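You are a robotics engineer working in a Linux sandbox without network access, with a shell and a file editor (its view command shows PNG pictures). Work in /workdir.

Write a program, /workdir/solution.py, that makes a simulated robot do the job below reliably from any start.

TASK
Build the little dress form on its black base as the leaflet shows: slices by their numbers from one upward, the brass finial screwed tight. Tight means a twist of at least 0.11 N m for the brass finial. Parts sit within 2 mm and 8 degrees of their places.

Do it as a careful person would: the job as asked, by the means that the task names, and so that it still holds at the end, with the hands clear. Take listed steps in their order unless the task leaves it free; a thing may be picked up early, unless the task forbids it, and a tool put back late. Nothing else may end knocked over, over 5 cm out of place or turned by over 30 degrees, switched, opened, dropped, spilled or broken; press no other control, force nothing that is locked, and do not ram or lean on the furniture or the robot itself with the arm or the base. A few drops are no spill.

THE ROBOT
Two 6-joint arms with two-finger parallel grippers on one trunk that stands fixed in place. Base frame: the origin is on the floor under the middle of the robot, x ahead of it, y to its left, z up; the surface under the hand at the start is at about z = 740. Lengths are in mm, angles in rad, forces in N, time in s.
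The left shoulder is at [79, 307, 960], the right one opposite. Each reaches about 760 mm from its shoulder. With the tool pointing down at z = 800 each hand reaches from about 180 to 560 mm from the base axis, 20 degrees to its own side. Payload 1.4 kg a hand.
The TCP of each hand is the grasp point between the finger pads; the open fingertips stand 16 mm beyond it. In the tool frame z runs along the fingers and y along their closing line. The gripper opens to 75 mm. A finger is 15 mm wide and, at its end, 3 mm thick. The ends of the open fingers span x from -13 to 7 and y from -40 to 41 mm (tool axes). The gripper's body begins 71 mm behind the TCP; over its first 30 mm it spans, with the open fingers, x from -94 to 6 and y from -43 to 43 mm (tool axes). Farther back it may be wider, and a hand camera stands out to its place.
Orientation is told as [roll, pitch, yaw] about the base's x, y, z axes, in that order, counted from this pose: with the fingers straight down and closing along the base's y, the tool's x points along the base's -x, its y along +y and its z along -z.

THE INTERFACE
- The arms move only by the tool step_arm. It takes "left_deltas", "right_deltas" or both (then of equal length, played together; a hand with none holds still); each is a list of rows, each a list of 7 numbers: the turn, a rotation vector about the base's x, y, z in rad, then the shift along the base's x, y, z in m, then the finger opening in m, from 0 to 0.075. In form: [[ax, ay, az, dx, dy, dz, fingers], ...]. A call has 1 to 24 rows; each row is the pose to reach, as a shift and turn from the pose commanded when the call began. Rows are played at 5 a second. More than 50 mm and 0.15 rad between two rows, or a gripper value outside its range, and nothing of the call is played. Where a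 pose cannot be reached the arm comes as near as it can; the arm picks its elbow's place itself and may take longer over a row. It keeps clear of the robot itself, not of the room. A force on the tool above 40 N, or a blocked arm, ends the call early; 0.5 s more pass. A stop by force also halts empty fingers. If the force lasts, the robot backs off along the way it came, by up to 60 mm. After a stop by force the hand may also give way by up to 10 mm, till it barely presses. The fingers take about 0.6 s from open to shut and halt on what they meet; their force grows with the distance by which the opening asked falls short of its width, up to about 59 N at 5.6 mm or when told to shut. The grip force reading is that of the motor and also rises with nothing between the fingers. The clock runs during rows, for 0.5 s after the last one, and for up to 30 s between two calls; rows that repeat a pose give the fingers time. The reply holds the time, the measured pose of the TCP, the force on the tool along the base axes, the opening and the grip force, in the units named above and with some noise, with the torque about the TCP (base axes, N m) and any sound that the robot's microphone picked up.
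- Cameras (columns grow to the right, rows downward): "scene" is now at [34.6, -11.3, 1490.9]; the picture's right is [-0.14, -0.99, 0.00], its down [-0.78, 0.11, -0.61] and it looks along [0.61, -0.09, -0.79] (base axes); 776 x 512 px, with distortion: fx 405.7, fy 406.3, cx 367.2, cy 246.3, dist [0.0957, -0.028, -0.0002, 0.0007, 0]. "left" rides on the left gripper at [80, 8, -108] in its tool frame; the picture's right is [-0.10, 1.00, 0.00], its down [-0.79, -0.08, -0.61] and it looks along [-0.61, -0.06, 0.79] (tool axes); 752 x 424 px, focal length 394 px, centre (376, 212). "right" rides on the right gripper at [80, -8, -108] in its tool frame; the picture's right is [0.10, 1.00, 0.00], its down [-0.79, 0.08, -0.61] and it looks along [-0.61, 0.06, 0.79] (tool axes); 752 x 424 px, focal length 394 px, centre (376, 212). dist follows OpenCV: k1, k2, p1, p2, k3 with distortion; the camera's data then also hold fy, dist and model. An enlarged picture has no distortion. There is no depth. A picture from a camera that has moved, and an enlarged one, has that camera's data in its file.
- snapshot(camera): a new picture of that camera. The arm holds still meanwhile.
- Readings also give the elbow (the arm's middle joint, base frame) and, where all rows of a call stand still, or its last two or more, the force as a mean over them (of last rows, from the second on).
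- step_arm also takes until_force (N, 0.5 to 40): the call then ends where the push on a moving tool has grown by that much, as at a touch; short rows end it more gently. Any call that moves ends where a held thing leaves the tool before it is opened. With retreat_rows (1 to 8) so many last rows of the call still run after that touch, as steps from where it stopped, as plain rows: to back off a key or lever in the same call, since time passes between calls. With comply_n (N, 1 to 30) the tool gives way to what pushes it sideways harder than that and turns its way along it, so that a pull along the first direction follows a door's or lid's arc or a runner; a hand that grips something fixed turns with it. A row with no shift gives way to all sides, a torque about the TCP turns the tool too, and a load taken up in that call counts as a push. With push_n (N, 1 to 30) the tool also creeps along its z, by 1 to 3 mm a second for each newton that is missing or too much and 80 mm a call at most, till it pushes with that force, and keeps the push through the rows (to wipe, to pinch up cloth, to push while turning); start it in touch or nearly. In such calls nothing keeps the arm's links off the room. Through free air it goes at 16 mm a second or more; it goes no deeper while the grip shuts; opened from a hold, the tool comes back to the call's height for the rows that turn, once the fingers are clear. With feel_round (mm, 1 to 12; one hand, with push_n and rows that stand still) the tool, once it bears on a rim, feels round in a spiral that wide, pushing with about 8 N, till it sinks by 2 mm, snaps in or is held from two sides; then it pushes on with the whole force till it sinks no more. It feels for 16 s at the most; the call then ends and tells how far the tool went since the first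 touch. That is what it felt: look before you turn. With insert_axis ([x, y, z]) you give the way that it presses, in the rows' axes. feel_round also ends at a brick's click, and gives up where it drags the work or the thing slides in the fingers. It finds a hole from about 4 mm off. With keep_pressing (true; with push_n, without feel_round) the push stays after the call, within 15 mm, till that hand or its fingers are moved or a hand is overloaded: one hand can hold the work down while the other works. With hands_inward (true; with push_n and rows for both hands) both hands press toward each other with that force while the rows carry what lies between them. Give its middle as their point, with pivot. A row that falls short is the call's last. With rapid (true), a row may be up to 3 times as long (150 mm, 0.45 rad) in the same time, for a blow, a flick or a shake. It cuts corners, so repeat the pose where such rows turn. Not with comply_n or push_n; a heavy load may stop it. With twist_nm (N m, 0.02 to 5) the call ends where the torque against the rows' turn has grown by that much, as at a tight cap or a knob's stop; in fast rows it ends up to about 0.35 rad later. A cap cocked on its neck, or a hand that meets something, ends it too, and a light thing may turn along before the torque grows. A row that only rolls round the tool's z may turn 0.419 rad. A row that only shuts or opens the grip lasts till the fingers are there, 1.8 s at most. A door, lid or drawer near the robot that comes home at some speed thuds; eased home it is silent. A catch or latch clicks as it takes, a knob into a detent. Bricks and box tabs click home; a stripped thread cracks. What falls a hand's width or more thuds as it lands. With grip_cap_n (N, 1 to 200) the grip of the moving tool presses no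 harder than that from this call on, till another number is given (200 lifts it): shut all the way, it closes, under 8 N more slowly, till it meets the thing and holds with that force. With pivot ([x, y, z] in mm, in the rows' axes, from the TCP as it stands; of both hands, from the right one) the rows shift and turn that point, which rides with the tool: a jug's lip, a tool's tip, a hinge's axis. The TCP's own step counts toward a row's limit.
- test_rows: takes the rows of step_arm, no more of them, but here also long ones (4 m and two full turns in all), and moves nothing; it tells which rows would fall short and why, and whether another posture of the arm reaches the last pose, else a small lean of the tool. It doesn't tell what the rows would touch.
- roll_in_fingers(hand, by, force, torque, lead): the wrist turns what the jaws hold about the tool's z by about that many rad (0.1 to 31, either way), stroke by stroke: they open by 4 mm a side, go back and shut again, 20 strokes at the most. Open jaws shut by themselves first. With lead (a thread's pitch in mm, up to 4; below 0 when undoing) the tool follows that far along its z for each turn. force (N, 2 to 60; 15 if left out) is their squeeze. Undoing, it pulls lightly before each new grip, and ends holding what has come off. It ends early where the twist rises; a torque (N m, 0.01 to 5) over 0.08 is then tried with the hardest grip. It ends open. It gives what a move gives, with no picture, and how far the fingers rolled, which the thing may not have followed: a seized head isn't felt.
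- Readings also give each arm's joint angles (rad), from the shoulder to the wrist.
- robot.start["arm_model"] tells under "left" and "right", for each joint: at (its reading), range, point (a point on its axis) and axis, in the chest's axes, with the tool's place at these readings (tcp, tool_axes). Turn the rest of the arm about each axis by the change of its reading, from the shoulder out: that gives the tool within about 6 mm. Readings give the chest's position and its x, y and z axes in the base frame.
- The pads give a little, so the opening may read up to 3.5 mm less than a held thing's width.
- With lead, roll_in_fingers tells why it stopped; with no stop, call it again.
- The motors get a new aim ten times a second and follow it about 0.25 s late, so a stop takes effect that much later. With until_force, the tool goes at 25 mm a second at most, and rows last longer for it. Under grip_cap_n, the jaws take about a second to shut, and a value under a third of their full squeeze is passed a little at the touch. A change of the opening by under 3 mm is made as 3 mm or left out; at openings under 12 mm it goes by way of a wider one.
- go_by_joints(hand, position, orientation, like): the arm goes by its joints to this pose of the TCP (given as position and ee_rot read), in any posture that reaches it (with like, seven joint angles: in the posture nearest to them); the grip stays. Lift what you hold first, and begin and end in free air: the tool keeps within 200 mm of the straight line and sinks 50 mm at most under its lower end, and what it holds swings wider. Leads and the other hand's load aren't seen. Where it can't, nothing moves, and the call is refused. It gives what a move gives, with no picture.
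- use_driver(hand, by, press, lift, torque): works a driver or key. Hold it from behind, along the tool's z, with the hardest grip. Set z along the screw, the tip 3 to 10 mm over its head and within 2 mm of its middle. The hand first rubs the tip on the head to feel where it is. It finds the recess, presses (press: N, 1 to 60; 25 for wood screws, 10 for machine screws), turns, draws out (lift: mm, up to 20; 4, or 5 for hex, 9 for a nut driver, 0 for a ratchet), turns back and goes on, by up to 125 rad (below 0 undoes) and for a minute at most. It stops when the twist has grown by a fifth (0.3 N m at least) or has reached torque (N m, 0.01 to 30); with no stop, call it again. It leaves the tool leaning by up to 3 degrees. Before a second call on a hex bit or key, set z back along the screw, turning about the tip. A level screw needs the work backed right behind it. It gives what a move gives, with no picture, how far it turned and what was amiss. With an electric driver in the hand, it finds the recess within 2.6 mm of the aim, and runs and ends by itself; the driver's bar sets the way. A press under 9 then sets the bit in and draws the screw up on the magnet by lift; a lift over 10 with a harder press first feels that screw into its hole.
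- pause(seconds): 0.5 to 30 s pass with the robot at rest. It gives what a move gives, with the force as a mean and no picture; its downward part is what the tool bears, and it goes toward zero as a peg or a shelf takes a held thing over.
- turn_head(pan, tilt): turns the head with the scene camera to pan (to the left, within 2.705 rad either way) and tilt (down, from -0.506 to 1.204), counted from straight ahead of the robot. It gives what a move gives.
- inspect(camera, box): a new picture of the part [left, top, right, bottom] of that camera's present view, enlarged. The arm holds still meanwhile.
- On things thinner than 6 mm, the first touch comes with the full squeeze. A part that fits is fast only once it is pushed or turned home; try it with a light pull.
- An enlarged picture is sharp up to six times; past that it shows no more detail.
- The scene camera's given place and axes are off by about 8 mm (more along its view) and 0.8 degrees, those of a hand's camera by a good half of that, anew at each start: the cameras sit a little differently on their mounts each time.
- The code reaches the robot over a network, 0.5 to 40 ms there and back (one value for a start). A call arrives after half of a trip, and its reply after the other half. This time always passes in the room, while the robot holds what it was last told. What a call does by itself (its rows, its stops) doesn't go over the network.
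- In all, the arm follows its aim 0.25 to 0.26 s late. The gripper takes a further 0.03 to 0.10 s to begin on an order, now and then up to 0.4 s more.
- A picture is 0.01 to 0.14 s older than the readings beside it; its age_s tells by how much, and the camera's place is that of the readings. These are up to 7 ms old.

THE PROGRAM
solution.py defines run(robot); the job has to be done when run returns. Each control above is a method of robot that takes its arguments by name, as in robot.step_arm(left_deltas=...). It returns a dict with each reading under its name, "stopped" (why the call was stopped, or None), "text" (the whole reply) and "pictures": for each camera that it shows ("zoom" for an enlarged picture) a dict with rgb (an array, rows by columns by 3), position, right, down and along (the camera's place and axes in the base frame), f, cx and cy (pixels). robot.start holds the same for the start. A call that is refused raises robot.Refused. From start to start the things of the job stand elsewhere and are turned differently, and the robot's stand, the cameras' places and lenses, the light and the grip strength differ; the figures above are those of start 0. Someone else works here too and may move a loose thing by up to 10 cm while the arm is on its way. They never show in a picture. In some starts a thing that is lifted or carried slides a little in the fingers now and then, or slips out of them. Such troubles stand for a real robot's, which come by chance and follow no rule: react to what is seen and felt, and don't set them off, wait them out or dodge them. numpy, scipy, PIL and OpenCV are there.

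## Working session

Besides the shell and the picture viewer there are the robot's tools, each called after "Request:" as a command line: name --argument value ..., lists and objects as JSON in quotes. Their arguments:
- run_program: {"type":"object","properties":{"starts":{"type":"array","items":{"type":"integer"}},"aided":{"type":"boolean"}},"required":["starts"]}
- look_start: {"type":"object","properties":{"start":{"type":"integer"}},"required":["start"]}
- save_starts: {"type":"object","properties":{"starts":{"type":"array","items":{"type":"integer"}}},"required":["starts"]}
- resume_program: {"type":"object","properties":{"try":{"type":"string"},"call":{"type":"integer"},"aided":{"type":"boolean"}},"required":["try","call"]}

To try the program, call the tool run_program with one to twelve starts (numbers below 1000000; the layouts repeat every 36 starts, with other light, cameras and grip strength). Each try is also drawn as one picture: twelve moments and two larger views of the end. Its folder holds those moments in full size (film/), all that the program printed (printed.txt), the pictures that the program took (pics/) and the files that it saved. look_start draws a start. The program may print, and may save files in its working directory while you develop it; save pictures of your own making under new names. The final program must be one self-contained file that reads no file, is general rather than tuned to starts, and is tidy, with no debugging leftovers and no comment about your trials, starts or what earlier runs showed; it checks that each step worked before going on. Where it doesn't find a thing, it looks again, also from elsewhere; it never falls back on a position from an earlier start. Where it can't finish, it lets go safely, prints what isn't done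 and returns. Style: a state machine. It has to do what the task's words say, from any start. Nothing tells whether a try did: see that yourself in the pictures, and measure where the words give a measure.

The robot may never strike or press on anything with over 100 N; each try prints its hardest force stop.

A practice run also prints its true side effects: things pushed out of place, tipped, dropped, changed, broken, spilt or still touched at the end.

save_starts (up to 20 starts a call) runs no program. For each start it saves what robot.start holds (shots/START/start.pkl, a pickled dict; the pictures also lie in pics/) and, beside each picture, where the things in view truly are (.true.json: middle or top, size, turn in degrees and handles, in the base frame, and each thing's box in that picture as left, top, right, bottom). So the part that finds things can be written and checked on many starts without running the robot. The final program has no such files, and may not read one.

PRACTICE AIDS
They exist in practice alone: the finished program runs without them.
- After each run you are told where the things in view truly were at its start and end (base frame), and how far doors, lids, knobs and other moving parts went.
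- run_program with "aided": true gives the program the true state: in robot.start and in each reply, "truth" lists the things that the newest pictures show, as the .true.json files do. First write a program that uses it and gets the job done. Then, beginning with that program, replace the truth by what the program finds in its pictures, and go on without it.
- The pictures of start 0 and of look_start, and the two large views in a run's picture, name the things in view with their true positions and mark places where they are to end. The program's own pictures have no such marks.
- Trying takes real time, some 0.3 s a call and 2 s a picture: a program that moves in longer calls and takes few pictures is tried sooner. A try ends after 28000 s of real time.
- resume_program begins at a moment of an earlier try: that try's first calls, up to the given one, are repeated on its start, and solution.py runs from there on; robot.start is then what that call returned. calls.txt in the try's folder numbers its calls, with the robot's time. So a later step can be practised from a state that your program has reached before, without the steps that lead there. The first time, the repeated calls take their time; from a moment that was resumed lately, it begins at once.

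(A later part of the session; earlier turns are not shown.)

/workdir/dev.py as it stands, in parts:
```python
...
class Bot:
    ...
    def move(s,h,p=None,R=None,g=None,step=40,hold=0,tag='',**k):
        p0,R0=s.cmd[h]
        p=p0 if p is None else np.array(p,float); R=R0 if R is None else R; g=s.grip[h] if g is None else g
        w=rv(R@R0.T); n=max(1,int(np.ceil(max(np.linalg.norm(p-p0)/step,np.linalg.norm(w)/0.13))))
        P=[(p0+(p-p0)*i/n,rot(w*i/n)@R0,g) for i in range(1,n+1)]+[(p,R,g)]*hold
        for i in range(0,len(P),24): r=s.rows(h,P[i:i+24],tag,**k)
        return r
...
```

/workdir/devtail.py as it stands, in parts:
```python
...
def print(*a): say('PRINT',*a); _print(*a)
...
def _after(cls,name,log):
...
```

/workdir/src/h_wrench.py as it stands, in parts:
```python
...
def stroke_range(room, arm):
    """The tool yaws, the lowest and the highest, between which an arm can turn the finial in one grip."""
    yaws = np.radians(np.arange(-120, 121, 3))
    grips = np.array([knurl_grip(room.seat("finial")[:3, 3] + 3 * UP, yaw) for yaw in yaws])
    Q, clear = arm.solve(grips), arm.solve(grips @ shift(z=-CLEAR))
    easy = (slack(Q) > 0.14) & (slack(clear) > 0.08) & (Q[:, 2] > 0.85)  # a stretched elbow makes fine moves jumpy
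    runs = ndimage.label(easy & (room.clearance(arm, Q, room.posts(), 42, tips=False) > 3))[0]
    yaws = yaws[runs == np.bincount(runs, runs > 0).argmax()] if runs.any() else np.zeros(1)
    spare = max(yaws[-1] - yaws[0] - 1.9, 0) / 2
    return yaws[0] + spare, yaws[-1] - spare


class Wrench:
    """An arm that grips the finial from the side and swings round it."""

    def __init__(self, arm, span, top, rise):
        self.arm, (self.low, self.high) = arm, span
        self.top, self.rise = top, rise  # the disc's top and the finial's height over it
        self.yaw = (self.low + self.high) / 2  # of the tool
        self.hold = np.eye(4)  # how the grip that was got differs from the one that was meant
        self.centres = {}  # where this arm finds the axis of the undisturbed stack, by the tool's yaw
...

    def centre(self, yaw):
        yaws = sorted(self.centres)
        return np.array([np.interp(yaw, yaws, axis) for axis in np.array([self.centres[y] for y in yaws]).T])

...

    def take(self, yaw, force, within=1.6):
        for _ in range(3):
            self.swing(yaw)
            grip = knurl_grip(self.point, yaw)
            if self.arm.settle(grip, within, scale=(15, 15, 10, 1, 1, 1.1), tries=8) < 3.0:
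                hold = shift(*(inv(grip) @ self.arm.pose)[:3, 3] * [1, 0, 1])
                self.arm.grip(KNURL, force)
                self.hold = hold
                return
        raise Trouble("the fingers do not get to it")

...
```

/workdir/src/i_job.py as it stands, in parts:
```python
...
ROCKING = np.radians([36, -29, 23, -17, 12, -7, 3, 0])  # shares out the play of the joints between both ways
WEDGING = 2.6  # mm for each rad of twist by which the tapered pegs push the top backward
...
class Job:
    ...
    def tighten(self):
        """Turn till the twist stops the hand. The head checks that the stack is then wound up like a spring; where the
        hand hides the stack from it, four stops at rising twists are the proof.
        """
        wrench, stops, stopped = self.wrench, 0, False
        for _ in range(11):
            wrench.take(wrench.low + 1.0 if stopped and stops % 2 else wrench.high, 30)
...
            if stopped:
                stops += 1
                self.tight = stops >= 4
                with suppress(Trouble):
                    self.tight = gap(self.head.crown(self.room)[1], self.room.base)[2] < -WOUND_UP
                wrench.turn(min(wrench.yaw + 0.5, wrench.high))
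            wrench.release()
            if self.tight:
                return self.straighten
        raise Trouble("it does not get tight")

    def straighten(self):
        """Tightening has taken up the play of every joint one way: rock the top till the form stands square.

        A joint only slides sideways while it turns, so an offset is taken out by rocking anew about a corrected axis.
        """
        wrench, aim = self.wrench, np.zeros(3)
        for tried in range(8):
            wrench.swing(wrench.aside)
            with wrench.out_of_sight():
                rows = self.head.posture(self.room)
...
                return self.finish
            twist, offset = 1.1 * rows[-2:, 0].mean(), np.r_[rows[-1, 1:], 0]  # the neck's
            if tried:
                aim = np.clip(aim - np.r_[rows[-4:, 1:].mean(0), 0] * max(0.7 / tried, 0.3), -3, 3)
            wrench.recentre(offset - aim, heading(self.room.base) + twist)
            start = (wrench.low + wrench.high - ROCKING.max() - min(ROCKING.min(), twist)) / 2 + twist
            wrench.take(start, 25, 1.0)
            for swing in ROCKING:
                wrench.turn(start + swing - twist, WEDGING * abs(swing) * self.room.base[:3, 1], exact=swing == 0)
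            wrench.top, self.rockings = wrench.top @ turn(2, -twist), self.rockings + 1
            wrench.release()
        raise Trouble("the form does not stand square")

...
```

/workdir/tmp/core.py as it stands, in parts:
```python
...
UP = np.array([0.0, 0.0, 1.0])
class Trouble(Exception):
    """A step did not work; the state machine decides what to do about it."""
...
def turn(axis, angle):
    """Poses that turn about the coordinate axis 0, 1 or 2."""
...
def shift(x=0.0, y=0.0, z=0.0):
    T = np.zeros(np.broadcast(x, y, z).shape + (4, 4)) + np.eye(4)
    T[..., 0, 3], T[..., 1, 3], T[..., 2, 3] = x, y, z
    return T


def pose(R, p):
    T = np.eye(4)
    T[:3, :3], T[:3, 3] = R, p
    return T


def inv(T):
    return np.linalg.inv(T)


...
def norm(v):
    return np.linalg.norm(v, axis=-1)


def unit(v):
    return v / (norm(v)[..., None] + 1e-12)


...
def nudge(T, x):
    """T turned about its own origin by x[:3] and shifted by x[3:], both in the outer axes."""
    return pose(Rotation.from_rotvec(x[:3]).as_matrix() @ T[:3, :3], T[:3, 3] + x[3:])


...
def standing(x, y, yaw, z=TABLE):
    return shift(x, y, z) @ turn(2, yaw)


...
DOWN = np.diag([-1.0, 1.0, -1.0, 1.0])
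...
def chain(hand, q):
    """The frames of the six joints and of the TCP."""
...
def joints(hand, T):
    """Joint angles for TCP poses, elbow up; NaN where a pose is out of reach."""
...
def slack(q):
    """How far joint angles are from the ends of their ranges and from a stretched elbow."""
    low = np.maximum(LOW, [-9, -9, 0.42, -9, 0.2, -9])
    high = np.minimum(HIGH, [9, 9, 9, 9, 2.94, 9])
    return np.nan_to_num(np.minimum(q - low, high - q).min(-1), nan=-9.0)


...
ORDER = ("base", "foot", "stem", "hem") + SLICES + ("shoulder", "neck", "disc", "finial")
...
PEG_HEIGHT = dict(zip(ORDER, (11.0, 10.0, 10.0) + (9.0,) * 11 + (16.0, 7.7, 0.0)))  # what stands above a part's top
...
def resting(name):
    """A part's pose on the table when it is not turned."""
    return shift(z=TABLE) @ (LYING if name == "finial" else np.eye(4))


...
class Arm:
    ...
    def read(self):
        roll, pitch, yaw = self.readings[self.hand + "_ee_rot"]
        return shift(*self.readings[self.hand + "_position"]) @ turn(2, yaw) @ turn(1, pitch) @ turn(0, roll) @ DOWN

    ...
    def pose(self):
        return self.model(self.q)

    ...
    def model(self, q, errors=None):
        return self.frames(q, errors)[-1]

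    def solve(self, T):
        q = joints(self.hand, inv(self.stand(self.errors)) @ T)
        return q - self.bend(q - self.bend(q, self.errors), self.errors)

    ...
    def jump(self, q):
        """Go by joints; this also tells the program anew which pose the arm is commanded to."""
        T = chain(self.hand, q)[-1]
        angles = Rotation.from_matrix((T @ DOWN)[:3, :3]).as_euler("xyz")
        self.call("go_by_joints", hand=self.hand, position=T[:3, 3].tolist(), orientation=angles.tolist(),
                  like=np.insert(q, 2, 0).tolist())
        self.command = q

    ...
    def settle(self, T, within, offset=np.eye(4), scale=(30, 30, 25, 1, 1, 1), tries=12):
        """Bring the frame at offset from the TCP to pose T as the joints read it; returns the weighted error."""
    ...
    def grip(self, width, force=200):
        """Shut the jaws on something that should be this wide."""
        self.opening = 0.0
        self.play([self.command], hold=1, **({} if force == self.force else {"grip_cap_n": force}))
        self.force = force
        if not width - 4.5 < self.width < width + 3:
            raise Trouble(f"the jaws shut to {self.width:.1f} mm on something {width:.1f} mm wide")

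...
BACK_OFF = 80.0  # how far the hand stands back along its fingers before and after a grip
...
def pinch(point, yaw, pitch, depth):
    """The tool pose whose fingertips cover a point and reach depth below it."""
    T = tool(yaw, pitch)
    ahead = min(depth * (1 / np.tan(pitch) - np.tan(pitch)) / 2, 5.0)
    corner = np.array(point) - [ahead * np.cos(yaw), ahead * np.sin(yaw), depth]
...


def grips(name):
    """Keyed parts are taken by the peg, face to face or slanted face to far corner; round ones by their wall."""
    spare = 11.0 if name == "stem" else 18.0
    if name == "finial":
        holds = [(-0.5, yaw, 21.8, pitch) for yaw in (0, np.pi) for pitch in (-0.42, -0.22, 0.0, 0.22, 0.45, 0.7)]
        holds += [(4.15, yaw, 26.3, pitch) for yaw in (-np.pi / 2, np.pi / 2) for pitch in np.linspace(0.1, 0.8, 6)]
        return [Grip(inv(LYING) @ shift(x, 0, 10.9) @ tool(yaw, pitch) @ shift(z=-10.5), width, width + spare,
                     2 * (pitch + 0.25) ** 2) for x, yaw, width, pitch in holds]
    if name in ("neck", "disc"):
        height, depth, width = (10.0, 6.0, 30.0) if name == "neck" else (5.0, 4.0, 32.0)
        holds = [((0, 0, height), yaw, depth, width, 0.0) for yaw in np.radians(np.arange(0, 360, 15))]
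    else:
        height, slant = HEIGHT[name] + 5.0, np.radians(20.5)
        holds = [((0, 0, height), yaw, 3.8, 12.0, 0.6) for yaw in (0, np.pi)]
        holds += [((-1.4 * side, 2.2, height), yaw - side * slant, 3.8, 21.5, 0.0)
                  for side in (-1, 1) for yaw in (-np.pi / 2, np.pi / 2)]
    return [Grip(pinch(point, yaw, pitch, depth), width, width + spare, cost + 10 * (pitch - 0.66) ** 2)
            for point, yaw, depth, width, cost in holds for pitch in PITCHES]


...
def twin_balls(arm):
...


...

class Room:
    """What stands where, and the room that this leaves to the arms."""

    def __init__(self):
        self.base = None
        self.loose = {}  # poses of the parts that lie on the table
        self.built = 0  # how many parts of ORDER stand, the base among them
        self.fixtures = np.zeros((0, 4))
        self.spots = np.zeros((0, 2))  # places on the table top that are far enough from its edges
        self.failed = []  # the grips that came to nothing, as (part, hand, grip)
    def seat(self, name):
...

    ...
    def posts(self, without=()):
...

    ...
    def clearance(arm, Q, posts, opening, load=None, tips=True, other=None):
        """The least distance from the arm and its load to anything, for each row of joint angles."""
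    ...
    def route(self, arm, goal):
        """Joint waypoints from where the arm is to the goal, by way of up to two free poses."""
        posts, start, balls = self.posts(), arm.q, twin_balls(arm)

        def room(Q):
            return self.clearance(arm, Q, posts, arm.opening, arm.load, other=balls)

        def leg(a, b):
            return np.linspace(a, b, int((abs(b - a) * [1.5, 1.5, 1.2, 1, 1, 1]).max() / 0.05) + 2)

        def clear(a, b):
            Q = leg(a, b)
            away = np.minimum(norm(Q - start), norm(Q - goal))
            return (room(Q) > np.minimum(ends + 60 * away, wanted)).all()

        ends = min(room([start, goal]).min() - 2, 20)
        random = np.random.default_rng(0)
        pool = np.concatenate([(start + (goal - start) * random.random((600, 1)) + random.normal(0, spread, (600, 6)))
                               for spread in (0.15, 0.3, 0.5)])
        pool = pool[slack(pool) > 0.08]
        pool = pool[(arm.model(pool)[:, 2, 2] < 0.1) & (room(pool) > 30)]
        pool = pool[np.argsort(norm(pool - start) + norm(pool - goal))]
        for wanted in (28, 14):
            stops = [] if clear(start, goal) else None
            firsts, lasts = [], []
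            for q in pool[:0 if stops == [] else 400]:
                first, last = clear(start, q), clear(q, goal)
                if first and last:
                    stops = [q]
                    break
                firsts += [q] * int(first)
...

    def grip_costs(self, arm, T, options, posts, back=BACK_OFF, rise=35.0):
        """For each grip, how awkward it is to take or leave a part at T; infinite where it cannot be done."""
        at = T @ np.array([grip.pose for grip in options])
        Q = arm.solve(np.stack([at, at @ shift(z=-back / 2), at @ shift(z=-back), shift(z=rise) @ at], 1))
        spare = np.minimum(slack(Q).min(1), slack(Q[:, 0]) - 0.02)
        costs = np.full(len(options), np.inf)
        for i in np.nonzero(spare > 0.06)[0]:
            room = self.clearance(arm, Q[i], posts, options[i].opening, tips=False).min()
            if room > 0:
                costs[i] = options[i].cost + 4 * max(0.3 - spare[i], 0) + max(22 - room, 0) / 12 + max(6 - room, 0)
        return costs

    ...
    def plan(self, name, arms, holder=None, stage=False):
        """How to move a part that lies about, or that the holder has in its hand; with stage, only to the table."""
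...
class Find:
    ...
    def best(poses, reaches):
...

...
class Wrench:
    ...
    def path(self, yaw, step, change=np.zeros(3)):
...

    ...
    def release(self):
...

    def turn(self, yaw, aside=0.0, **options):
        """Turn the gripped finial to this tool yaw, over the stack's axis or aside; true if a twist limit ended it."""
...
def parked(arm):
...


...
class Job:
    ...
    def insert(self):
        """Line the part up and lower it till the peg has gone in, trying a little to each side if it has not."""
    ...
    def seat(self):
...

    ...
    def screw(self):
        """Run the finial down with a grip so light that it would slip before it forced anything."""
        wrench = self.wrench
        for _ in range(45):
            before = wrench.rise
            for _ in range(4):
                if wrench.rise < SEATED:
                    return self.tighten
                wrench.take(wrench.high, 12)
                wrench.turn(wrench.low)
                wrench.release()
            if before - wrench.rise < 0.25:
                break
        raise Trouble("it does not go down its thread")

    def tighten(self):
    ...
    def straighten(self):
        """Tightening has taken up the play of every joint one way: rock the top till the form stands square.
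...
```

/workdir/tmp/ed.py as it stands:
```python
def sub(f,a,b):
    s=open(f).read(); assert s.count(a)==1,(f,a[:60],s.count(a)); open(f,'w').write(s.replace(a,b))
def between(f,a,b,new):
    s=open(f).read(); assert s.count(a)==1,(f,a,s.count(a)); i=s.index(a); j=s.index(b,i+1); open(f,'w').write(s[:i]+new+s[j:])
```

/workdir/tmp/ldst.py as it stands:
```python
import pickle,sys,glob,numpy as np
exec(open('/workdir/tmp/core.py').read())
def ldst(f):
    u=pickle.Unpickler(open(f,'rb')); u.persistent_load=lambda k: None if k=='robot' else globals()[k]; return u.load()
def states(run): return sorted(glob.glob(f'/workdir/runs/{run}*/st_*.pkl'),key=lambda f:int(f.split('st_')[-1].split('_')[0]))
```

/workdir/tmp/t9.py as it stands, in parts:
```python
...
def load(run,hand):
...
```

View /workdir/runs/043_start1/film.png

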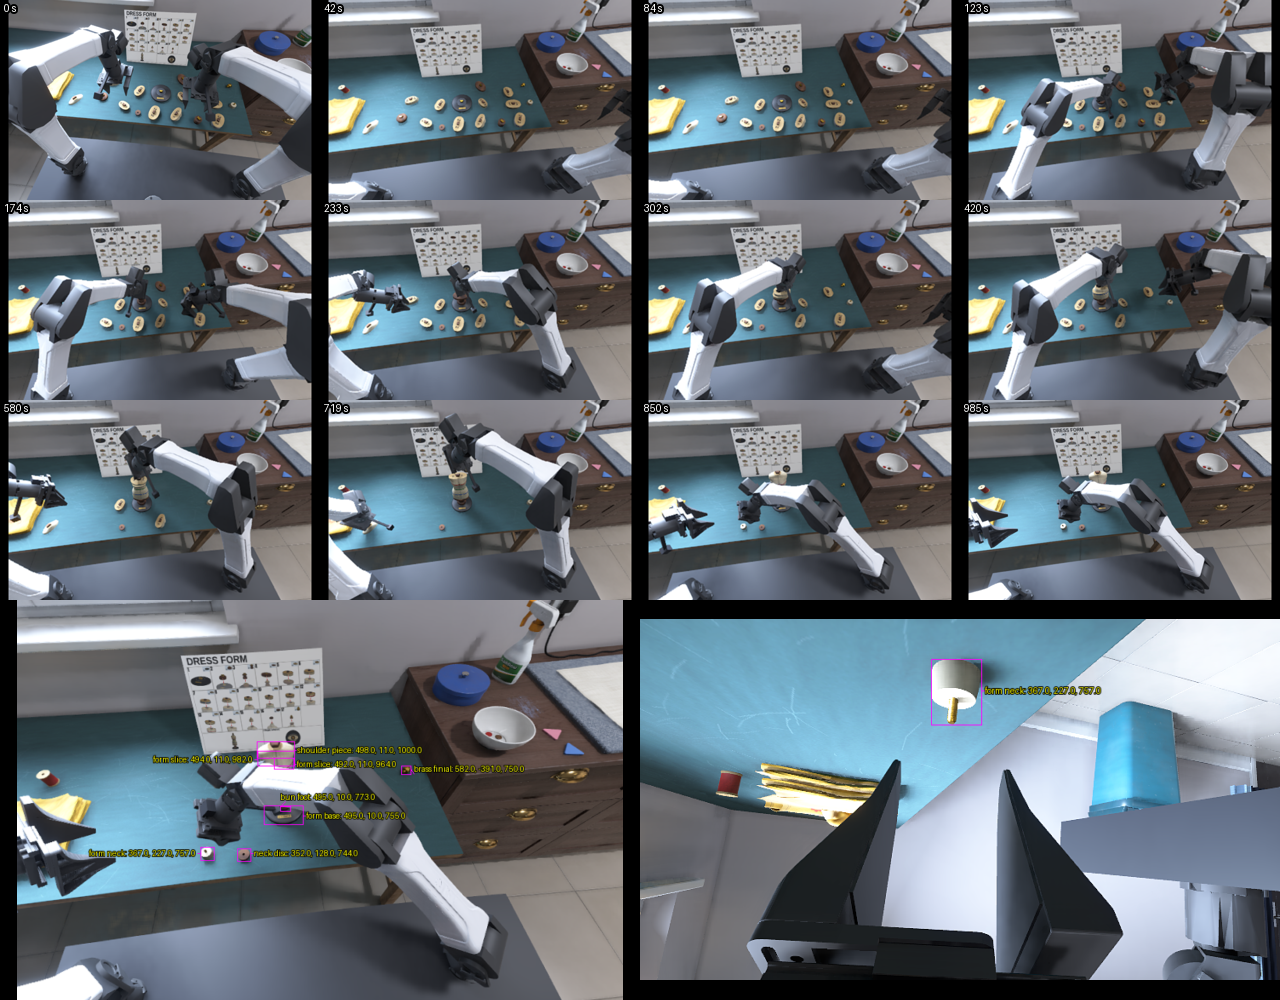

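```bash
cd /workdir && sed -n '/-- tighten/,$p' runs/043_start7/dev.txt | cut -c1-110 | head -32; cd tmp; python3 t8.py 043_start7 right 946 966 | cut -c1-170
```

```text
859|357|1277 -- tighten
862|358|1283  measure 70 77 yaw 86 [ 394.1  -90.3 1031.5] tw -32 rise 0.63 neck[ 397  -87 1021] y-125 t0 finia
864|358|1286  grip 21.1 21.8 30 0.77
865|358|1293 TEXT stopped in row 18 (right hand): the torque grew by the amount asked; the commanded pose is n
865|358|1293  turn True yaw 18 [2.5, 4.2, 3.3] [-0.07, 0.04, 0.13]
866|359|1293  x crown 27
870|360|1299  measure 57 82 yaw 34 [ 392.1  -90.7 1031.2] tw -39 rise 0.41 neck[ 398  -88 1021] y-129 t0 finia
879|360|1312  grip 20.9 21.8 30 0.82
884|361|1325  measure 57 78 yaw 86 [ 394.2  -91.6 1031.2] tw -39 rise 0.65 neck[ 397  -88 1021] y-107 t0 finia
894|362|1338  measure 54 77 yaw 86 [ 393.6  -91.4 1031.4] tw -38 rise 0.56 neck[ 397  -88 1021] y-107 t0 finia
902|362|1350  grip 21.4 21.8 30 0.77
908|363|1367  measure 56 82 yaw 86 [ 393.4  -91.5 1031.6] tw -38 rise 0.61 neck[ 396  -88 1021] y-97 t0 finial
918|364|1379  measure 55 81 yaw 86 [ 393.3  -91.5 1031.5] tw -39 rise 0.63 neck[ 396  -88 1021] y-97 t0 finial
928|365|1392  measure 53 77 yaw 86 [ 393.   -91.3 1031.4] tw -38 rise 0.56 neck[ 396  -88 1021] y-98 t0 finial
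934|365|1401  grip 20.9 21.8 30 0.77
935|365|1408 TEXT stopped in row 18 (right hand): the torque grew by the amount asked; the commanded pose is n
935|365|1408  turn True yaw 14 [1.1, 2.2, 2.8] [-0.04, 0.02, 0.1]
936|366|1408  crown 33 -66
938|366|1412 -- straighten
940|367|1415  measure 68 78 yaw 86 [ 395.   -90.7 1031.3] tw -38 rise 0.77 neck[ 398  -88 1021] y-131 t0 finia
943|369|1417  posture 42 47 52 82 88 mis 11.89 tw [-17 -22 -30 -36 -40] w [1.6 1.6] t [3.1 1.3] s5:96,11,-24 s
946|370|1423  measure 56 79 yaw -7 [ 392.3  -87.4 1031.5] tw -39 rise 0.63 neck[ 398  -87 1021] y-128 t0 finia
956|371|1435  measure 61 80 yaw -7 [ 392.6  -87.8 1031.6] tw -38 rise 0.51 neck[ 398  -87 1021] y-128 t0 finia
966|372|1448  measure 64 78 yaw -7 [ 392.6  -88.7 1031.3] tw -38 rise 0.46 neck[ 398  -87 1021] y-128 t0 finia
974|372|1459 PRINT finial: the fingers do not get to it
974|372|1459 -- recover
976|372|1461 -- engage
980|374|1467  measure 51 80 yaw 32 [ 391.7  -91.2 1031.6] tw -16 rise 0.46 neck[ 398  -88 1021] y-128 t0 finia
983|375|1470  measure 55 82 yaw 32 [ 392.5  -90.6 1031. ] tw -36 rise 0.50 neck[ 398  -88 1021] y-128 t0 finia
985|376|1474  measure 56 62 yaw -23 [ 394.4  -87.8 1031. ] tw -36 rise 0.98 neck[ 398  -88 1021] y-128 t0 fini
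987|377|1479  measure 70 80 yaw 86 [ 394.3  -90.3 1031.5] tw -35 rise 0.73 neck[ 398  -88 1021] y-128 t0 finia
987|377|1479 -- straighten
[-0.1, -0.1, 960.0] [[1.0, -0.0001, 0.0], [0.0001, 1.0, 0.0], [0.0, 0.0, 1.0]]
947 4 moved  push-lead [  42    0    0    0   81 1911] end [  30    0    0    0   68 1909] qp-qj [1 0 1 1 2 1] j3 0.0
948 4 moved [ 0  5  5  2 -7  0] push-lead [  34    0    0    0   72 1876] end [  30    0    0    0   77 1903] qp-qj [ 1  1 -1  0 -1  1] j3 0.0
949 4 moved [-2  0 23  0  0 17] push-lead [  17    0    0    0   58 1881] end [  29    0    0    0   70 1882] qp-qj [ 2  1 -3  2  0  1] j3 0.0
950 4 moved [  2   0   0 -16   0 -21] push-lead [  33    0    0    0   92 1907] end [  30    0    0    0   80 1905] qp-qj [ 0 -1  1 -2 -1  0] j3 0.0
951 4 moved [  0 -22   0 -21   0 -17] push-lead [  37    0    0    0  103 1926] end [  34    0    0    0   90 1923] qp-qj [ 1  1 -2  1 -1  1] j3 0.0
952 4 moved [ 0  7  1  5  0 -9] push-lead [  38    0    0    0  105 1931] end [  36    0    0    0   95 1932] qp-qj [ 1 -2  2  0 -2 -1] j3 0.0
953 4 moved [ -3   0  35 -24 -18   5] push-lead [  29    0    0    0   94 1883] end [  36    0    0    0  109 1908] qp-qj [-1 -2  0  0 -1  0] j3 0.0
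954 4 moved [  1 -23   0  -2  11   0] push-lead [  32    0    0    0  103 1939] end [  36    0    0    0   98 1915] qp-qj [-1 -1  0  0 -1 -1] j3 0.0
955 4 moved [  7  61 -75  89  24  54] push-lead [  24    0    0    0   41 1912] end [  21    0    0    0   47 1889] qp-qj [-1 -1  1  0 -2 -2] j3 0.0
957 4 moved [ -1 -21   2 -23   0 -17] push-lead [  17    0    0    0   67 1909] end [  23    0    0    0   55 1907] qp-qj [-1 -1  0  1 -1  0] j3 0.0
958 4 moved [  0   0  44  -1  -1 -11] push-lead [  28    0    0    0   71 1918] end [  25    0    0    0   61 1918] qp-qj [ 0  0 -1  1 -1  1] j3 0.0
959 4 moved [  0  -2   0 -33   0 -14] push-lead [  31    0    0    0   81 1935] end [  29    0    0    0   70 1933] qp-qj [ 0  1 -1 -1 -1  1] j3 0.0
960 4 moved [ -2 -26   0 -27   0   6] push-lead [  27    0    0    0   58 1927] end [  29    0    0    0   66 1927] qp-qj [ 1  0 -2  2  0  0] j3 0.0
961 4 moved [  0  11   1   9 -11  -9] push-lead [  38    0    0    0   89 1905] end [  31    0    0    0   84 1929] qp-qj [0 0 0 1 1 1] j3 0.0
962 4 moved [ 0  0 28  0  0 -4] push-lead [  35    0    0    0   97 1930] end [  32    0    0    0   87 1929] qp-qj [ 1  0 -1  2  2  2] j3 0.0
963 4 moved [ 0  0 -5  0  2 11] push-lead [  25    0    0    0   76 1942] end [  31    0    0    0   81 1922] qp-qj [ 1 -1  0  0  1  0] j3 0.0
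964 4 moved [  0 -27   4 -44   0 -23] push-lead [  37    0    0    0  103 1949] end [  35    0    0    0   93 1945] qp-qj [ 1  0 -1  1  1  2] j3 0.0
965 5 moved [  0  61 -74 121   9  54] push-lead [  17    0    0    0   43 1918] end [  23    0    0    0   49 1895] qp-qj [ 0  1 -2  3  0  3] j3 0.0
[0.8 0.  1.8 0.7 2.3 0.6]
```

```bash
cd /workdir/tmp && cat > t20.py <<'E'
from ldst import *
np.set_printoptions(precision=1,suppress=True,linewidth=220)
def track(run,hand):
    L,F=pickle.load(open(f'/workdir/runs/{run}/log.pkl','rb')); C=None; out=[]; epoch=0
    for e in L:
        r=e['r']; a=e['args']; rows=None
        if e['name']=='go_by_joints' and a['hand']==hand:
            ro,pi,ya=a['orientation']; C=shift(*a['position'])@turn(2,ya)@turn(1,pi)@turn(0,ro)@DOWN; epoch=e['n']
        elif e['name']=='step_arm' and hand+'_deltas' in a:
            rows=[nudge(C,np.array(d[:6])*[1,1,1,1000,1000,1000]) for d in a[hand+'_deltas']]; C=rows[-1]
        if hand+'_ee_rot' not in r: continue
        ro,pi,ya=r[hand+'_ee_rot']; P=shift(*r[hand+'_position'])@turn(2,ya)@turn(1,pi)@turn(0,ro)@DOWN
        if r.get('stopped'): C=P; epoch=e['n']; continue
        if rows: out.append((e['n'],epoch,len(rows),joints(hand,np.array(rows)),joints(hand,P),r[hand+'_opening']))
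    return out
for run in sys.argv[1:]:
    out=track(run,'right'); print(run)
    eps=sorted({o[1] for o in out})
    for ep in eps:
        up=[[] for _ in range(6)]; dn=[[] for _ in range(6)]
        sel=[(a,b) for a,b in zip(out,out[1:]) if b[1]==ep and b[2]>=4 and abs(b[3][-2]-b[3][-3]).max()<1e-4 and b[5]>38 and b[5]<44]
        for a,b in sel:
            for j in range(6):
                m=b[4][j]-a[4][j]; l=b[3][-2][j]-b[4][j]
                if m>0.004: up[j].append(l)
                if m<-0.004: dn[j].append(l)
        f=lambda X:np.array([1000*np.median(x) if x else np.nan for x in X])
        if len(sel)>5: print('  epoch',ep,len(sel),'up',f(up),'down',f(dn),'mid',(f(up)+f(dn))/2)
E
python3 t20.py 043_start7 040_start1 040_start11 040_start2 040_start8 2>&1 | grep -v Warn
```

```text
043_start7
  epoch 1 18 up [ 8.4 17.3 14.5 21.5 16.7 15.4] down [ -8.8   nan -20.8 -22.5 -16.9 -10.8] mid [-0.2  nan -3.2 -0.5 -0.1  2.3]
  epoch 498 45 up [  7.9  17.1 -24.9  20.8  18.6  12.6] down [ -6.8  20.8 -20.4  23.5 -13.1 -17.2] mid [  0.5  19.  -22.6  22.1   2.8  -2.3]
  epoch 865 50 up [ 17.    5.4  17.4 -18.3  41.8  42.6] down [  0.9 -22.8  -6.1 -20.9   1.4  17.1] mid [  8.9  -8.7   5.7 -19.6  21.6  29.9]
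  epoch 935 39 up [ 9.4 29.3 -1.4 43.  29.3 23.2] down [ -8.2  -9.4 -39.9  -6.7  -7.3  -9. ] mid [  0.6  10.  -20.7  18.2  11.    7.1]
040_start1
  epoch 1 83 up [  8.2  23.  -23.   20.8  20.5  16.1] down [ -2.4  37.1 -16.4   3.8 -15.9 -12. ] mid [  2.9  30.1 -19.7  12.3   2.3   2. ]
  epoch 992 27 up [ 9.   6.7 11.8 -0.2 38.6 21.6] down [ -7.8 -35.4  16.5 -27.4 -13.9  -5. ] mid [  0.6 -14.4  14.2 -13.8  12.3   8.3]
  epoch 1067 6 up [ 6.7 30.8 10.9 30.3 21.4 17.3] down [ -5.5 -10.5 -22.4  15.3 -19.4 -13.6] mid [ 0.6 10.1 -5.7 22.8  1.   1.9]
  epoch 1089 42 up [ 8.4  6.6  8.1 11.3 31.6 21.2] down [ -7.4  -6.9  15.2 -20.9 -11.7  -6.7] mid [ 0.5 -0.2 11.7 -4.8 10.   7.2]
  epoch 1198 16 up [  7.8  29.8 -12.8  29.4  22.9  17. ] down [ -6.1 -26.9 -29.7 -19.6 -20.6 -13.8] mid [  0.8   1.4 -21.3   4.9   1.2   1.6]
  epoch 1233 22 up [ 7.6 29.9  3.2 26.  28.2 18.2] down [ -8.   -6.2 -24.2  -7.7 -15.5 -13.4] mid [ -0.2  11.9 -10.5   9.1   6.4   2.4]
  epoch 1315 7 up [11.9  nan 15.6  nan 49.  14.3] down [ -2.9   nan -26.2 -44.3   4.3 -13.1] mid [ 4.5  nan -5.3  nan 26.6  0.6]
  epoch 1329 7 up [  nan   0.7   nan -18.6  32.3   nan] down [-10.2   nan  26.    nan -14.8  -6.5] mid [nan nan nan nan 8.7 nan]
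  epoch 1343 7 up [ 8.3 31.6 19.4 23.7 23.  15.8] down [ -4.4 -10.  -23.4  -3.3 -19.4 -12.7] mid [ 2.  10.8 -2.  10.2  1.8  1.6]
  epoch 1360 40 up [ 7.6 19.4 -3.3 25.6 34.9 24.8] down [ -9.3 -22.8  -9.8  -6.5 -14.   -6. ] mid [-0.8 -1.7 -6.6  9.5 10.5  9.4]
040_start11
  epoch 1 93 up [ 10.5  24.4 -25.   18.7  22.6  18. ] down [ -9.5  26.3 -22.7 -13.7 -18.9 -20.9] mid [  0.5  25.3 -23.8   2.5   1.9  -1.4]
  epoch 968 38 up [ 15.   11.8 -27.9   2.4  38.   28.3] down [ -8.5  23.8  -7.1  24.5 -11.9 -12.4] mid [  3.2  17.8 -17.5  13.4  13.    8. ]
  epoch 1088 16 up [14.4 13.8  7.8  2.  37.1 29.1] down [ -8.1  15.5  -5.5 -22.  -10.9  -4. ] mid [  3.2  14.6   1.1 -10.   13.1  12.5]
  epoch 1147 8 up [ nan 15.8  nan 24.2  nan 20.1] down [  2.7   nan -24.  -18.3  -0.5 -15.9] mid [nan nan nan 3.  nan 2.1]
  epoch 1175 6 up [10.  28.9  3.3 32.  21.1 23.8] down [ -9.9  24.5 -32.  -18.5 -21.  -20.5] mid [  0.   26.7 -14.4   6.7   0.1   1.7]
  epoch 1192 9 up [ 15.3  18.3 -25.8  14.9  37.5  31.2] down [-11.    1.3 -17.1  14.2 -15.7 -12.1] mid [  2.1   9.8 -21.4  14.5  10.9   9.5]
040_start2
  epoch 1 128 up [ 12.8  31.3 -18.7  27.7  18.7  14.8] down [ -9.4 -20.9 -33.5   1.3 -18.  -17.9] mid [  1.7   5.2 -26.1  14.5   0.4  -1.6]
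  epoch 1197 40 up [15.4 -8.5 18.3 14.2 40.6 24.6] down [-12.6 -35.1 -17.1 -24.8 -10.8 -10.6] mid [  1.4 -21.8   0.6  -5.3  14.9   7. ]
040_start8
  epoch 1 53 up [ 10.5  30.1 -21.9  26.   15.5  19.3] down [ -8.2  25.4 -25.7  28.9 -15.4 -21.2] mid [  1.2  27.8 -23.8  27.5   0.   -0.9]
  epoch 952 22 up [13.3 13.3  6.3  8.  34.4 27.8] down [ -9.6   6.1  -5.4 -14.8 -10.4  -8.7] mid [ 1.8  9.7  0.5 -3.4 12.   9.5]
```

```bash
cd /workdir && cp tmp/core.py tmp/core_old.py && python3 - <<'E'
import sys; sys.path.insert(0,'tmp')
from ed import *
f='src/i_job.py'
sub(f,'''            wrench.release()
            if self.tight:
''','''            wrench.release()
            if stopped:
                self.arm.jump(self.arm.q)
            if self.tight:
''')
f='src/e_plan.py'
sub(f,'spare = 11.0 if name == "stem" else 18.0','spare = 11.0 if name == "stem" else 12.0 if name == "shoulder" else 18.0')
sub(f,"Joint waypoints from where the arm is to the goal, by way of up to two free poses.","Joint waypoints from where the arm is to the goal, well clear of everything if that can be done.")
between(f,'''        def clear(a, b):
''','''    def grip_costs''','''        def clear(a, b):
            Q = leg(a, b)
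            least = np.minimum(ends + 60 * np.minimum(norm(Q - start), norm(Q - goal)), wanted)
            return (room(Q[::6]) > least[::6]).all() and (room(Q) > least).all()

        ends = min(room([start, goal]).min() - 2, 20)
        random = np.random.default_rng(0)
        pools = [start + (goal - start) * random.uniform(-0.1, 1.1, (700, 1)) + random.normal(0, spread, (700, 6))
                 for spread in (0.15, 0.3, 0.5, 0.8)]
        pool = np.concatenate(pools)
        pool = pool[slack(pool) > 0.08]
        pool = pool[(arm.model(pool)[:, 2, 2] < 0.1) & (room(pool) > 30)]
        pool = pool[np.argsort(norm(pool - start) + norm(pool - goal))]
        for wanted in (28, 14):
            corners = connect(start, goal, pool, clear)
            if corners:
                return np.concatenate([leg(a, b)[::-2][::-1] for a, b in zip(corners, corners[1:])])
        raise Trouble(f"no free way for the {arm.hand} arm")

''')
sub(f,'''class Room:
''','''def connect(start, goal, pool, clear):
    """The corners of a way with clear legs, if any: a tree grows from each end through the pool till the two meet."""
    if clear(start, goal):
        return [start, goal]
    trees = [[start]], [[goal]]
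    for q in pool:
        ways = []
        for tree in trees:
            nearest = sorted(tree[1:], key=lambda way: norm(way[-1] - q))[:3]
            ways += itertools.islice((way + [q] for way in tree[:1] + nearest if clear(way[-1], q)), 1)
            tree += [way for way in ways[-1:] if way[0] is tree[0][0]]
        if len(ways) == 2:
            corners, rest = [start], ways[0][1:] + ways[1][-2::-1]
            while rest:
                farthest = next((k for k in range(len(rest) - 1, 0, -1) if clear(corners[-1], rest[k])), 0)
                corners, rest = corners + [rest[farthest]], rest[farthest + 1:]
            return corners
    return None


class Room:
''')
between(f,"        ways = []\n        for tree in trees:","        if len(ways) == 2:",'''        ways = []
        for tree in trees:
            for way in tree[:1] + sorted(tree[1:], key=lambda way: norm(way[-1] - q))[:3]:
                if clear(way[-1], q):
                    ways.append(way + [q])
                    tree.append(ways[-1])
                    break
''')
E
python3 build.py core; cd tmp; cat > t21.py <<'E'
from ldst import *
import time
np.set_printoptions(precision=2,suppress=True,linewidth=220)
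G={}; exec(open('core_old.py').read(),G); old=G['Room'].route
def both(tag,room,a,goal):
    out=[]
    for fn in (old,Room.route):
        t=time.time()
        try:
            P=fn(room,a,goal); c=room.clearance(a,P,room.posts(),a.opening,a.load,other=twin_balls(a)); out.append((norm(np.diff(np.r_[[a.q],P],axis=0)).sum(),c.min(),time.time()-t))
        except (Trouble,G['Trouble']): out.append((np.nan,np.nan,time.time()-t))
    if np.isnan(out).any() or abs(out[0][0]-out[1][0])>0.8 or out[1][2]>4: print(tag,'direct %.1f'%norm(goal-a.q),np.array(out).ravel(),flush=True)
    return np.array(out)
job=ldst('/workdir/runs/043_start1/st_683_neck_choose.pkl'); a=job.arms[0]; both('stuck',job.room,a,joints('right',parked(a)))
R=[]
for f in sorted(glob.glob('/workdir/runs/040_start[%s]/st_*_choose.pkl'%sys.argv[1])+glob.glob('/workdir/runs/040_start[%s]/st_*_carry.pkl'%sys.argv[1])):
    job=ldst(f); room=job.room; tag=f[18:]
    if f.endswith('carry.pkl'):
        arm=job.arm; above = shift(z=PEG_HEIGHT[ORDER[room.built - 1]] + 30) @ job.move.goal @ inv(arm.load[1])
        R.append(both(tag,room,arm,arm.solve(shift(*-20 * unit(above[:3, 2] * [1, 1, 0])) @ above)))
    elif job.name in room.loose:
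        R.append(both(tag+' park',room,job.arm,joints(job.arm.hand,parked(job.arm))))
        m=room.plan(job.name,job.arms); m.arm.opening=m.grip.opening
        if m.arm is job.arm: R.append(both(tag+' pick',room,m.arm,m.arm.solve(room.loose[job.name]@m.grip.pose@shift(z=-BACK_OFF))))
R=np.array(R); print(len(R),np.nanmean(R,0),np.isnan(R[:,:,0]).sum(0))
E
nproc; (python3 t21.py 6 > o6.txt & python3 t21.py 1 > o1.txt & python3 t21.py 8 > o8.txt & wait); cat o6.txt o1.txt o8.txt
```

```text
2
stuck direct 2.4 [  nan   nan 14.35  2.83 37.05  7.69]
55 [[ 1.79 30.72  0.86]
 [ 1.8  30.77  0.94]] [0 0]
stuck direct 2.4 [  nan   nan 15.77  2.83 37.05  8.08]
start1/st_677_disc_choose.pkl park direct 2.0 [ 2.09 29.32  2.92  2.09 23.72  4.01]
44 [[ 1.96 28.85  0.85]
 [ 1.97 28.54  0.94]] [0 0]
stuck direct 2.4 [  nan   nan 16.38  2.83 37.05  8.62]
start8/st_673_neck_choose.pkl park direct 2.6 [ 2.72 28.09  4.67  2.98 28.09  6.69]
52 [[ 2.17 28.81  1.05]
 [ 2.19 28.56  1.19]] [0 0]
```

```bash
cd /workdir/tmp; cat > t22.py <<'E'
from ldst import *
import time
np.set_printoptions(precision=2,suppress=True,linewidth=220)
rng=np.random.default_rng(int(sys.argv[1]))
def go(tag,room,a,goal):
    t=time.time()
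    try: P=room.route(a,goal); c=room.clearance(a,P,room.posts(),a.opening,a.load,other=twin_balls(a)); r=(norm(np.diff(np.r_[[a.q],P],axis=0)).sum(),c.min(),time.time()-t)
    except Trouble: r=(np.nan,np.nan,time.time()-t)
    if np.isnan(r[0]) or r[2]>8 or tag=='six': print(tag,'direct %.1f'%norm(goal-a.q),np.array(r),room.clearance(a,[a.q,goal],room.posts(),a.opening,other=twin_balls(a)),flush=True)
    return r
job=ldst('/workdir/runs/040_start6/st_711_slice8_choose.pkl'); room=job.room; room.failed=[]; m=room.plan(job.name,job.arms); m.arm.opening=m.grip.opening
go('six',room,m.arm,m.arm.solve(room.loose[job.name]@m.grip.pose@shift(z=-BACK_OFF)))
fs=[f for f in glob.glob('/workdir/runs/04[03]_start*/st_*_choose.pkl') if any(k in f for k in ('slice7','slice8','slice9','shoulder','neck','disc','finial'))]
R=[];t0=time.time()
while time.time()-t0<300:
    f=rng.choice(fs); job=ldst(f); room=job.room
    if job.name not in room.loose: continue
    arm=job.arms[rng.integers(2)]; opts=grips(job.name)
    places,extra=room.places(job.name,resting(job.name),room.base[:3,3]); T=places[rng.integers(len(places))]
    if norm((T-room.base)[:2,3])>280: continue
    c=room.grip_costs(arm,T,opts,room.posts([job.name])); ok=np.nonzero(c<2.5)[0]
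    if not len(ok): continue
    g=opts[rng.choice(ok)]; room.loose[job.name]=T; arm.opening=g.opening
    for a in job.arms:
        q=joints(a.hand,parked(a)); a.readings[a.hand+'_joint angles']=np.insert(q,2,0); P=chain(a.hand,q)[-1]; a.readings[a.hand+'_position']=P[:3,3]; a.readings[a.hand+'_ee_rot']=Rotation.from_matrix((P@DOWN)[:3,:3]).as_euler('xyz')
    R.append(go(f[14:]+' '+arm.hand+str(T[:2,3].round()),room,arm,arm.solve(T@g.pose@shift(z=-BACK_OFF))))
R=np.array(R); print(len(R),np.nanmean(R,0),np.isnan(R[:,0]).sum())
E
(python3 t22.py 1 > o1.txt & python3 t22.py 2 > o2.txt & wait); cat o1.txt o2.txt
```

```text
six direct 2.2 [ 2.39 30.46  3.7 ] [66.87 38.44]
178 [ 2.27 42.07  1.63] 0
six direct 2.2 [ 2.39 30.46  3.57] [66.87 38.44]
174 [ 2.28 40.96  1.69] 0
```

```bash
cd /workdir/tmp; cat > t15.py <<'E'
from ldst import *
np.set_printoptions(precision=2,suppress=True,linewidth=220)
job=ldst(sorted(glob.glob('/workdir/runs/040_start2/st_*straighten.pkl'))[0])
for a in job.arms: a.errors=np.zeros(16)
room=job.room; room.fixtures=np.zeros((0,4))
for pitch in (55,):
  for x in (345,395,545,570,595,620):
    out=[]
    for y in (-240,-190,-140,-90,-40,10):
        room.base=standing(x,y,-np.pi/2); best=[]
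        for arm in job.arms:
            yaws=np.radians(np.arange(-120,121,3))
            T=np.array([shift(*room.seat('finial')[:3,3]+3*UP)@pinch((0,0,9.0),yaw,np.radians(pitch),5.0) for yaw in yaws])
            Q=arm.solve(T); Qb=arm.solve(T@shift(z=-42))
            ok=(slack(Q)>0.14)&(room.clearance(arm,Q,room.posts(),42,tips=False)>3)
            def rng(ok):
                runs=ndimage.label(ok)[0]
                if not runs.any(): return 0
                w=yaws[runs==np.bincount(runs,runs>0).argmax()]; return int(np.degrees(w[-1]-w[0]).round())
            best.append((rng(ok),rng(ok&(Q[:,2]>0.7)&(slack(Qb)>0.08)),rng(ok&(Q[:,2]>0.85)&(slack(Qb)>0.08))))
        out.append(max(best))
    print(pitch,x,out)
E
python3 t15.py; cd ..; python3 - <<'E'
import json,glob
for f in sorted(glob.glob('/workdir/shots/*/pics/*scene*.true.json')):
    d=json.load(open(f)); d=d if isinstance(d,list) else d.get('things',d)
    print(f.split('/')[3],[t['centre'] for t in d if t['name']=='form base'],end='; ')
E
```

```text
55 345 [(123, 102, 102), (126, 108, 108), (129, 114, 114), (132, 117, 117), (132, 120, 120), (132, 120, 120)]
55 395 [(129, 117, 117), (132, 114, 114), (129, 117, 117), (132, 120, 120), (129, 120, 120), (129, 117, 117)]
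55 545 [(123, 117, 117), (123, 114, 114), (120, 111, 108), (111, 105, 99), (99, 93, 87), (90, 84, 75)]
55 570 [(117, 111, 105), (114, 108, 102), (108, 102, 96), (99, 93, 87), (84, 78, 66), (75, 66, 54)]
55 595 [(105, 102, 93), (102, 96, 90), (93, 87, 81), (84, 78, 66), (69, 60, 45), (57, 45, 21)]
55 620 [(90, 84, 78), (87, 81, 69), (78, 69, 60), (66, 57, 42), (45, 30, 0), (18, 0, 0)]
0 []; 1 []; 10 []; 11 []; 2 []; 3 []; 4 []; 5 []; 6 [[495.0, -140.0, 755.0]]; 7 [[395.0, -90.0, 755.0]]; 8 []; 9 []; 
```

```bash
cd /workdir && python3 - <<'E'
import sys; sys.path.insert(0,'tmp')
from ed import *
f='src/h_wrench.py'
between(f,"    easy = (slack(Q) > 0.14)","class Wrench",'''    free = (slack(Q) > 0.14) & (slack(clear) > 0.08) & (room.clearance(arm, Q, room.posts(), 42, tips=False) > 3)
    for elbow in (0.85, 0.7, 0.55):  # a stretched elbow makes fine moves jumpy
        runs = ndimage.label(free & (Q[:, 2] > elbow))[0]
        low, high = yaws[runs == np.bincount(runs, runs > 0).argmax()][[0, -1]] if runs.any() else (0.0, 0.0)
        if high - low > 1.3:
            break
    spare = max(high - low - 1.9, 0) / 2
    return low + spare, high - spare


''')
sub(f,'''    def centre(self, yaw):''','''    def within(self, yaw):
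        return np.clip(yaw, self.low, self.high)

    def centre(self, yaw):''')
sub(f,"    def take(self, yaw, force, within=1.6):","    def take(self, yaw, force, accuracy=1.6):")
sub(f,"self.arm.settle(grip, within, scale","self.arm.settle(grip, accuracy, scale")
f='src/i_job.py'
sub(f,"wrench.take(wrench.low + 1.0 if stopped and stops % 2 else wrench.high, 30)","wrench.take(wrench.within(wrench.low + 1.0) if stopped and stops % 2 else wrench.high, 30)")
sub(f,"wrench.turn(min(wrench.yaw + 0.5, wrench.high))","wrench.turn(wrench.within(wrench.yaw + 0.5))")
between(f,"            start = (wrench.low + wrench.high - ROCKING","            wrench.top, self.rockings",'''            start = wrench.within((wrench.low + wrench.high - ROCKING.max() - min(ROCKING.min(), twist)) / 2 + twist)
            wrench.take(start, 25, 1.0)
            for swing in ROCKING:
                aside = WEDGING * abs(swing) * self.room.base[:3, 1]
                wrench.turn(wrench.within(start + swing - twist), aside, exact=swing == 0)
''')
E
python3 build.py; sed -n '/def tighten/,/def recover/p' src/i_job.py; sed -n '/^def stroke_range/,/^class/p' src/h_wrench.py; cd tmp; python3 - <<'E'
from ldst import *
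for r in ('043_start2','043_start3','043_start7'):
    job=ldst(sorted(glob.glob(f'/workdir/runs/{r}/st_*straighten.pkl'))[0]); print([np.degrees(stroke_range(job.room,a)) for a in job.arms])
E
```

```text
    def tighten(self):
        """Turn till the twist stops the hand. The head checks that the stack is then wound up like a spring; where the
        hand hides the stack from it, four stops at rising twists are the proof.
        """
        wrench, stops, stopped = self.wrench, 0, False
        for _ in range(11):
            wrench.take(wrench.within(wrench.low + 1.0) if stopped and stops % 2 else wrench.high, 30)
            stopped = wrench.turn(wrench.low, twist_nm=TWIST_LIMIT + 0.015 * stops)
            if stopped:
                stops += 1
                self.tight = stops >= 4
                with suppress(Trouble):
                    self.tight = gap(self.head.crown(self.room)[1], self.room.base)[2] < -WOUND_UP
                wrench.turn(wrench.within(wrench.yaw + 0.5))
            wrench.release()
            if stopped:
                self.arm.jump(self.arm.q)
            if self.tight:
                return self.straighten
        raise Trouble("it does not get tight")

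    def straighten(self):
        """Tightening has taken up the play of every joint one way: rock the top till the form stands square.

        A joint only slides sideways while it turns, so an offset is taken out by rocking anew about a corrected axis.
        """
        wrench, aim = self.wrench, np.zeros(3)
        for tried in range(8):
            wrench.swing(wrench.aside)
            with wrench.out_of_sight():
                rows = self.head.posture(self.room)
            if misfit(rows) < min(1 + 0.02 * self.rockings, 1.3):
                return self.finish
            twist, offset = 1.1 * rows[-2:, 0].mean(), np.r_[rows[-1, 1:], 0]  # the neck's
            if tried:
                aim = np.clip(aim - np.r_[rows[-4:, 1:].mean(0), 0] * max(0.7 / tried, 0.3), -3, 3)
            wrench.recentre(offset - aim, heading(self.room.base) + twist)
            start = wrench.within((wrench.low + wrench.high - ROCKING.max() - min(ROCKING.min(), twist)) / 2 + twist)
            wrench.take(start, 25, 1.0)
            for swing in ROCKING:
                aside = WEDGING * abs(swing) * self.room.base[:3, 1]
                wrench.turn(wrench.within(start + swing - twist), aside, exact=swing == 0)
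            wrench.top, self.rockings = wrench.top @ turn(2, -twist), self.rockings + 1
            wrench.release()
        raise Trouble("the form does not stand square")

    def finish(self):
        """Get clear and check the form once more."""
        self.arm.let_go(70)
        for arm in self.arms:
            self.park(arm)
        rows = self.head.posture(self.room)
        if misfit(rows) > min(1.25 + 0.02 * self.rockings, 1.45):
            raise Trouble("the form does not stand square")
        print(f"Built, with the finial tight; the parts are within {norm(rows[:, 1:]).max():.1f} mm and "
              f"{np.degrees(abs(rows[:, 0]).max()):.0f} degrees of their places.")

    def recover(self):
def stroke_range(room, arm):
    """The tool yaws, the lowest and the highest, between which an arm can turn the finial in one grip."""
    yaws = np.radians(np.arange(-120, 121, 3))
    grips = np.array([knurl_grip(room.seat("finial")[:3, 3] + 3 * UP, yaw) for yaw in yaws])
    Q, clear = arm.solve(grips), arm.solve(grips @ shift(z=-CLEAR))
    free = (slack(Q) > 0.14) & (slack(clear) > 0.08) & (room.clearance(arm, Q, room.posts(), 42, tips=False) > 3)
    for elbow in (0.85, 0.7, 0.55):  # a stretched elbow makes fine moves jumpy
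        runs = ndimage.label(free & (Q[:, 2] > elbow))[0]
        low, high = yaws[runs == np.bincount(runs, runs > 0).argmax()][[0, -1]] if runs.any() else (0.0, 0.0)
        if high - low > 1.3:
            break
    spare = max(high - low - 1.9, 0) / 2
    return low + spare, high - spare


class Wrench:
[array([-12.,  84.]), array([-81.,  15.])]
[array([-15.,  69.]), array([-72.,   0.])]
[array([-22.93099054,  85.93099054]), array([-105.,    3.])]
```

```bash
cd /workdir && python3 - <<'E'
import sys; sys.path.insert(0,'tmp')
from ed import *
f='src/i_job.py'
sub(f,'''            if tried:
                aim =''','''            if tried and abs(twist) > np.radians(13):
                self.tight = False
                raise Trouble("the stack has not followed it, so it may have come loose")
            if tried:
                aim =''')
E
python3 build.py; python3 - <<'E'
import re
s=open('/workdir/devtail.py').read()
for l in s.split('\n'):
    if l.startswith('_after('): print(l[:110])
E
grep -n "def measure\|def sink\|def grip(\|def sight\|def crown\|def posture\|def turn(s" src/*.py
```

```text
_after(Arm,'sight',lambda s,r,F,sh,T,w,*a:(s.hand[0],w,*_d(gap(max(F,key=lambda f:f['q'])['pose'],T))))
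_after(Arm,'find_fingers',lambda s,r,F:(r,s.mount[:3,3]))
_after(Arm,'grip',lambda s,r,F,*a:(s.width,*a,*[f['q'].__round__(2) for f in FITS[-1:]]))
_after(Gauge,'measure',lambda s,r,F:(*_d(r),'dv',(s.arm.held-F[-3]['pose'])[:3,3]-(F[-1]['pose']-F[-2]['pose']
_after(Gauge,'sink',lambda s,r,F,h,*a:('STUCK',h,r) if r>h+3 else 0)
_after(Wrench,'measure',lambda s,r,F:('yaw %.0f'%np.degrees(s.yaw),s.top[:3,3],'tw %.0f rise %.2f'%(np.degrees
_after(Wrench,'turn',lambda s,r,F,*y:(r,'yaw %.0f'%np.degrees(s.yaw),s.arm.readings[s.arm.hand+'_wrist_force']
_after(Head,'posture',lambda s,r,F,*a:('mis %.2f'%misfit(r),'tw',np.degrees(r[[2,4,6,8,9],0]).round().astype(i
_after(Head,'crown',lambda s,r,F,room:('%.0f'%np.degrees(gap(r[1],room.base)[2]),) if gap(r[1],room.base)[2]<-
src/d_arm.py:223:    def grip(self, width, force=200):
src/d_arm.py:250:    def sight(self, shapes, T, what, covers=(), least=FOUND, fallen=False):
src/f_gauge.py:30:    def measure(self, apart=True):
src/f_gauge.py:65:    def sink(self, height, aside=(0, 0)):
src/g_survey.py:254:    def crown(self, room):
src/g_survey.py:264:    def posture(self, room):
src/h_wrench.py:62:    def measure(self):
src/h_wrench.py:109:    def turn(self, yaw, aside=0.0, **options):
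```

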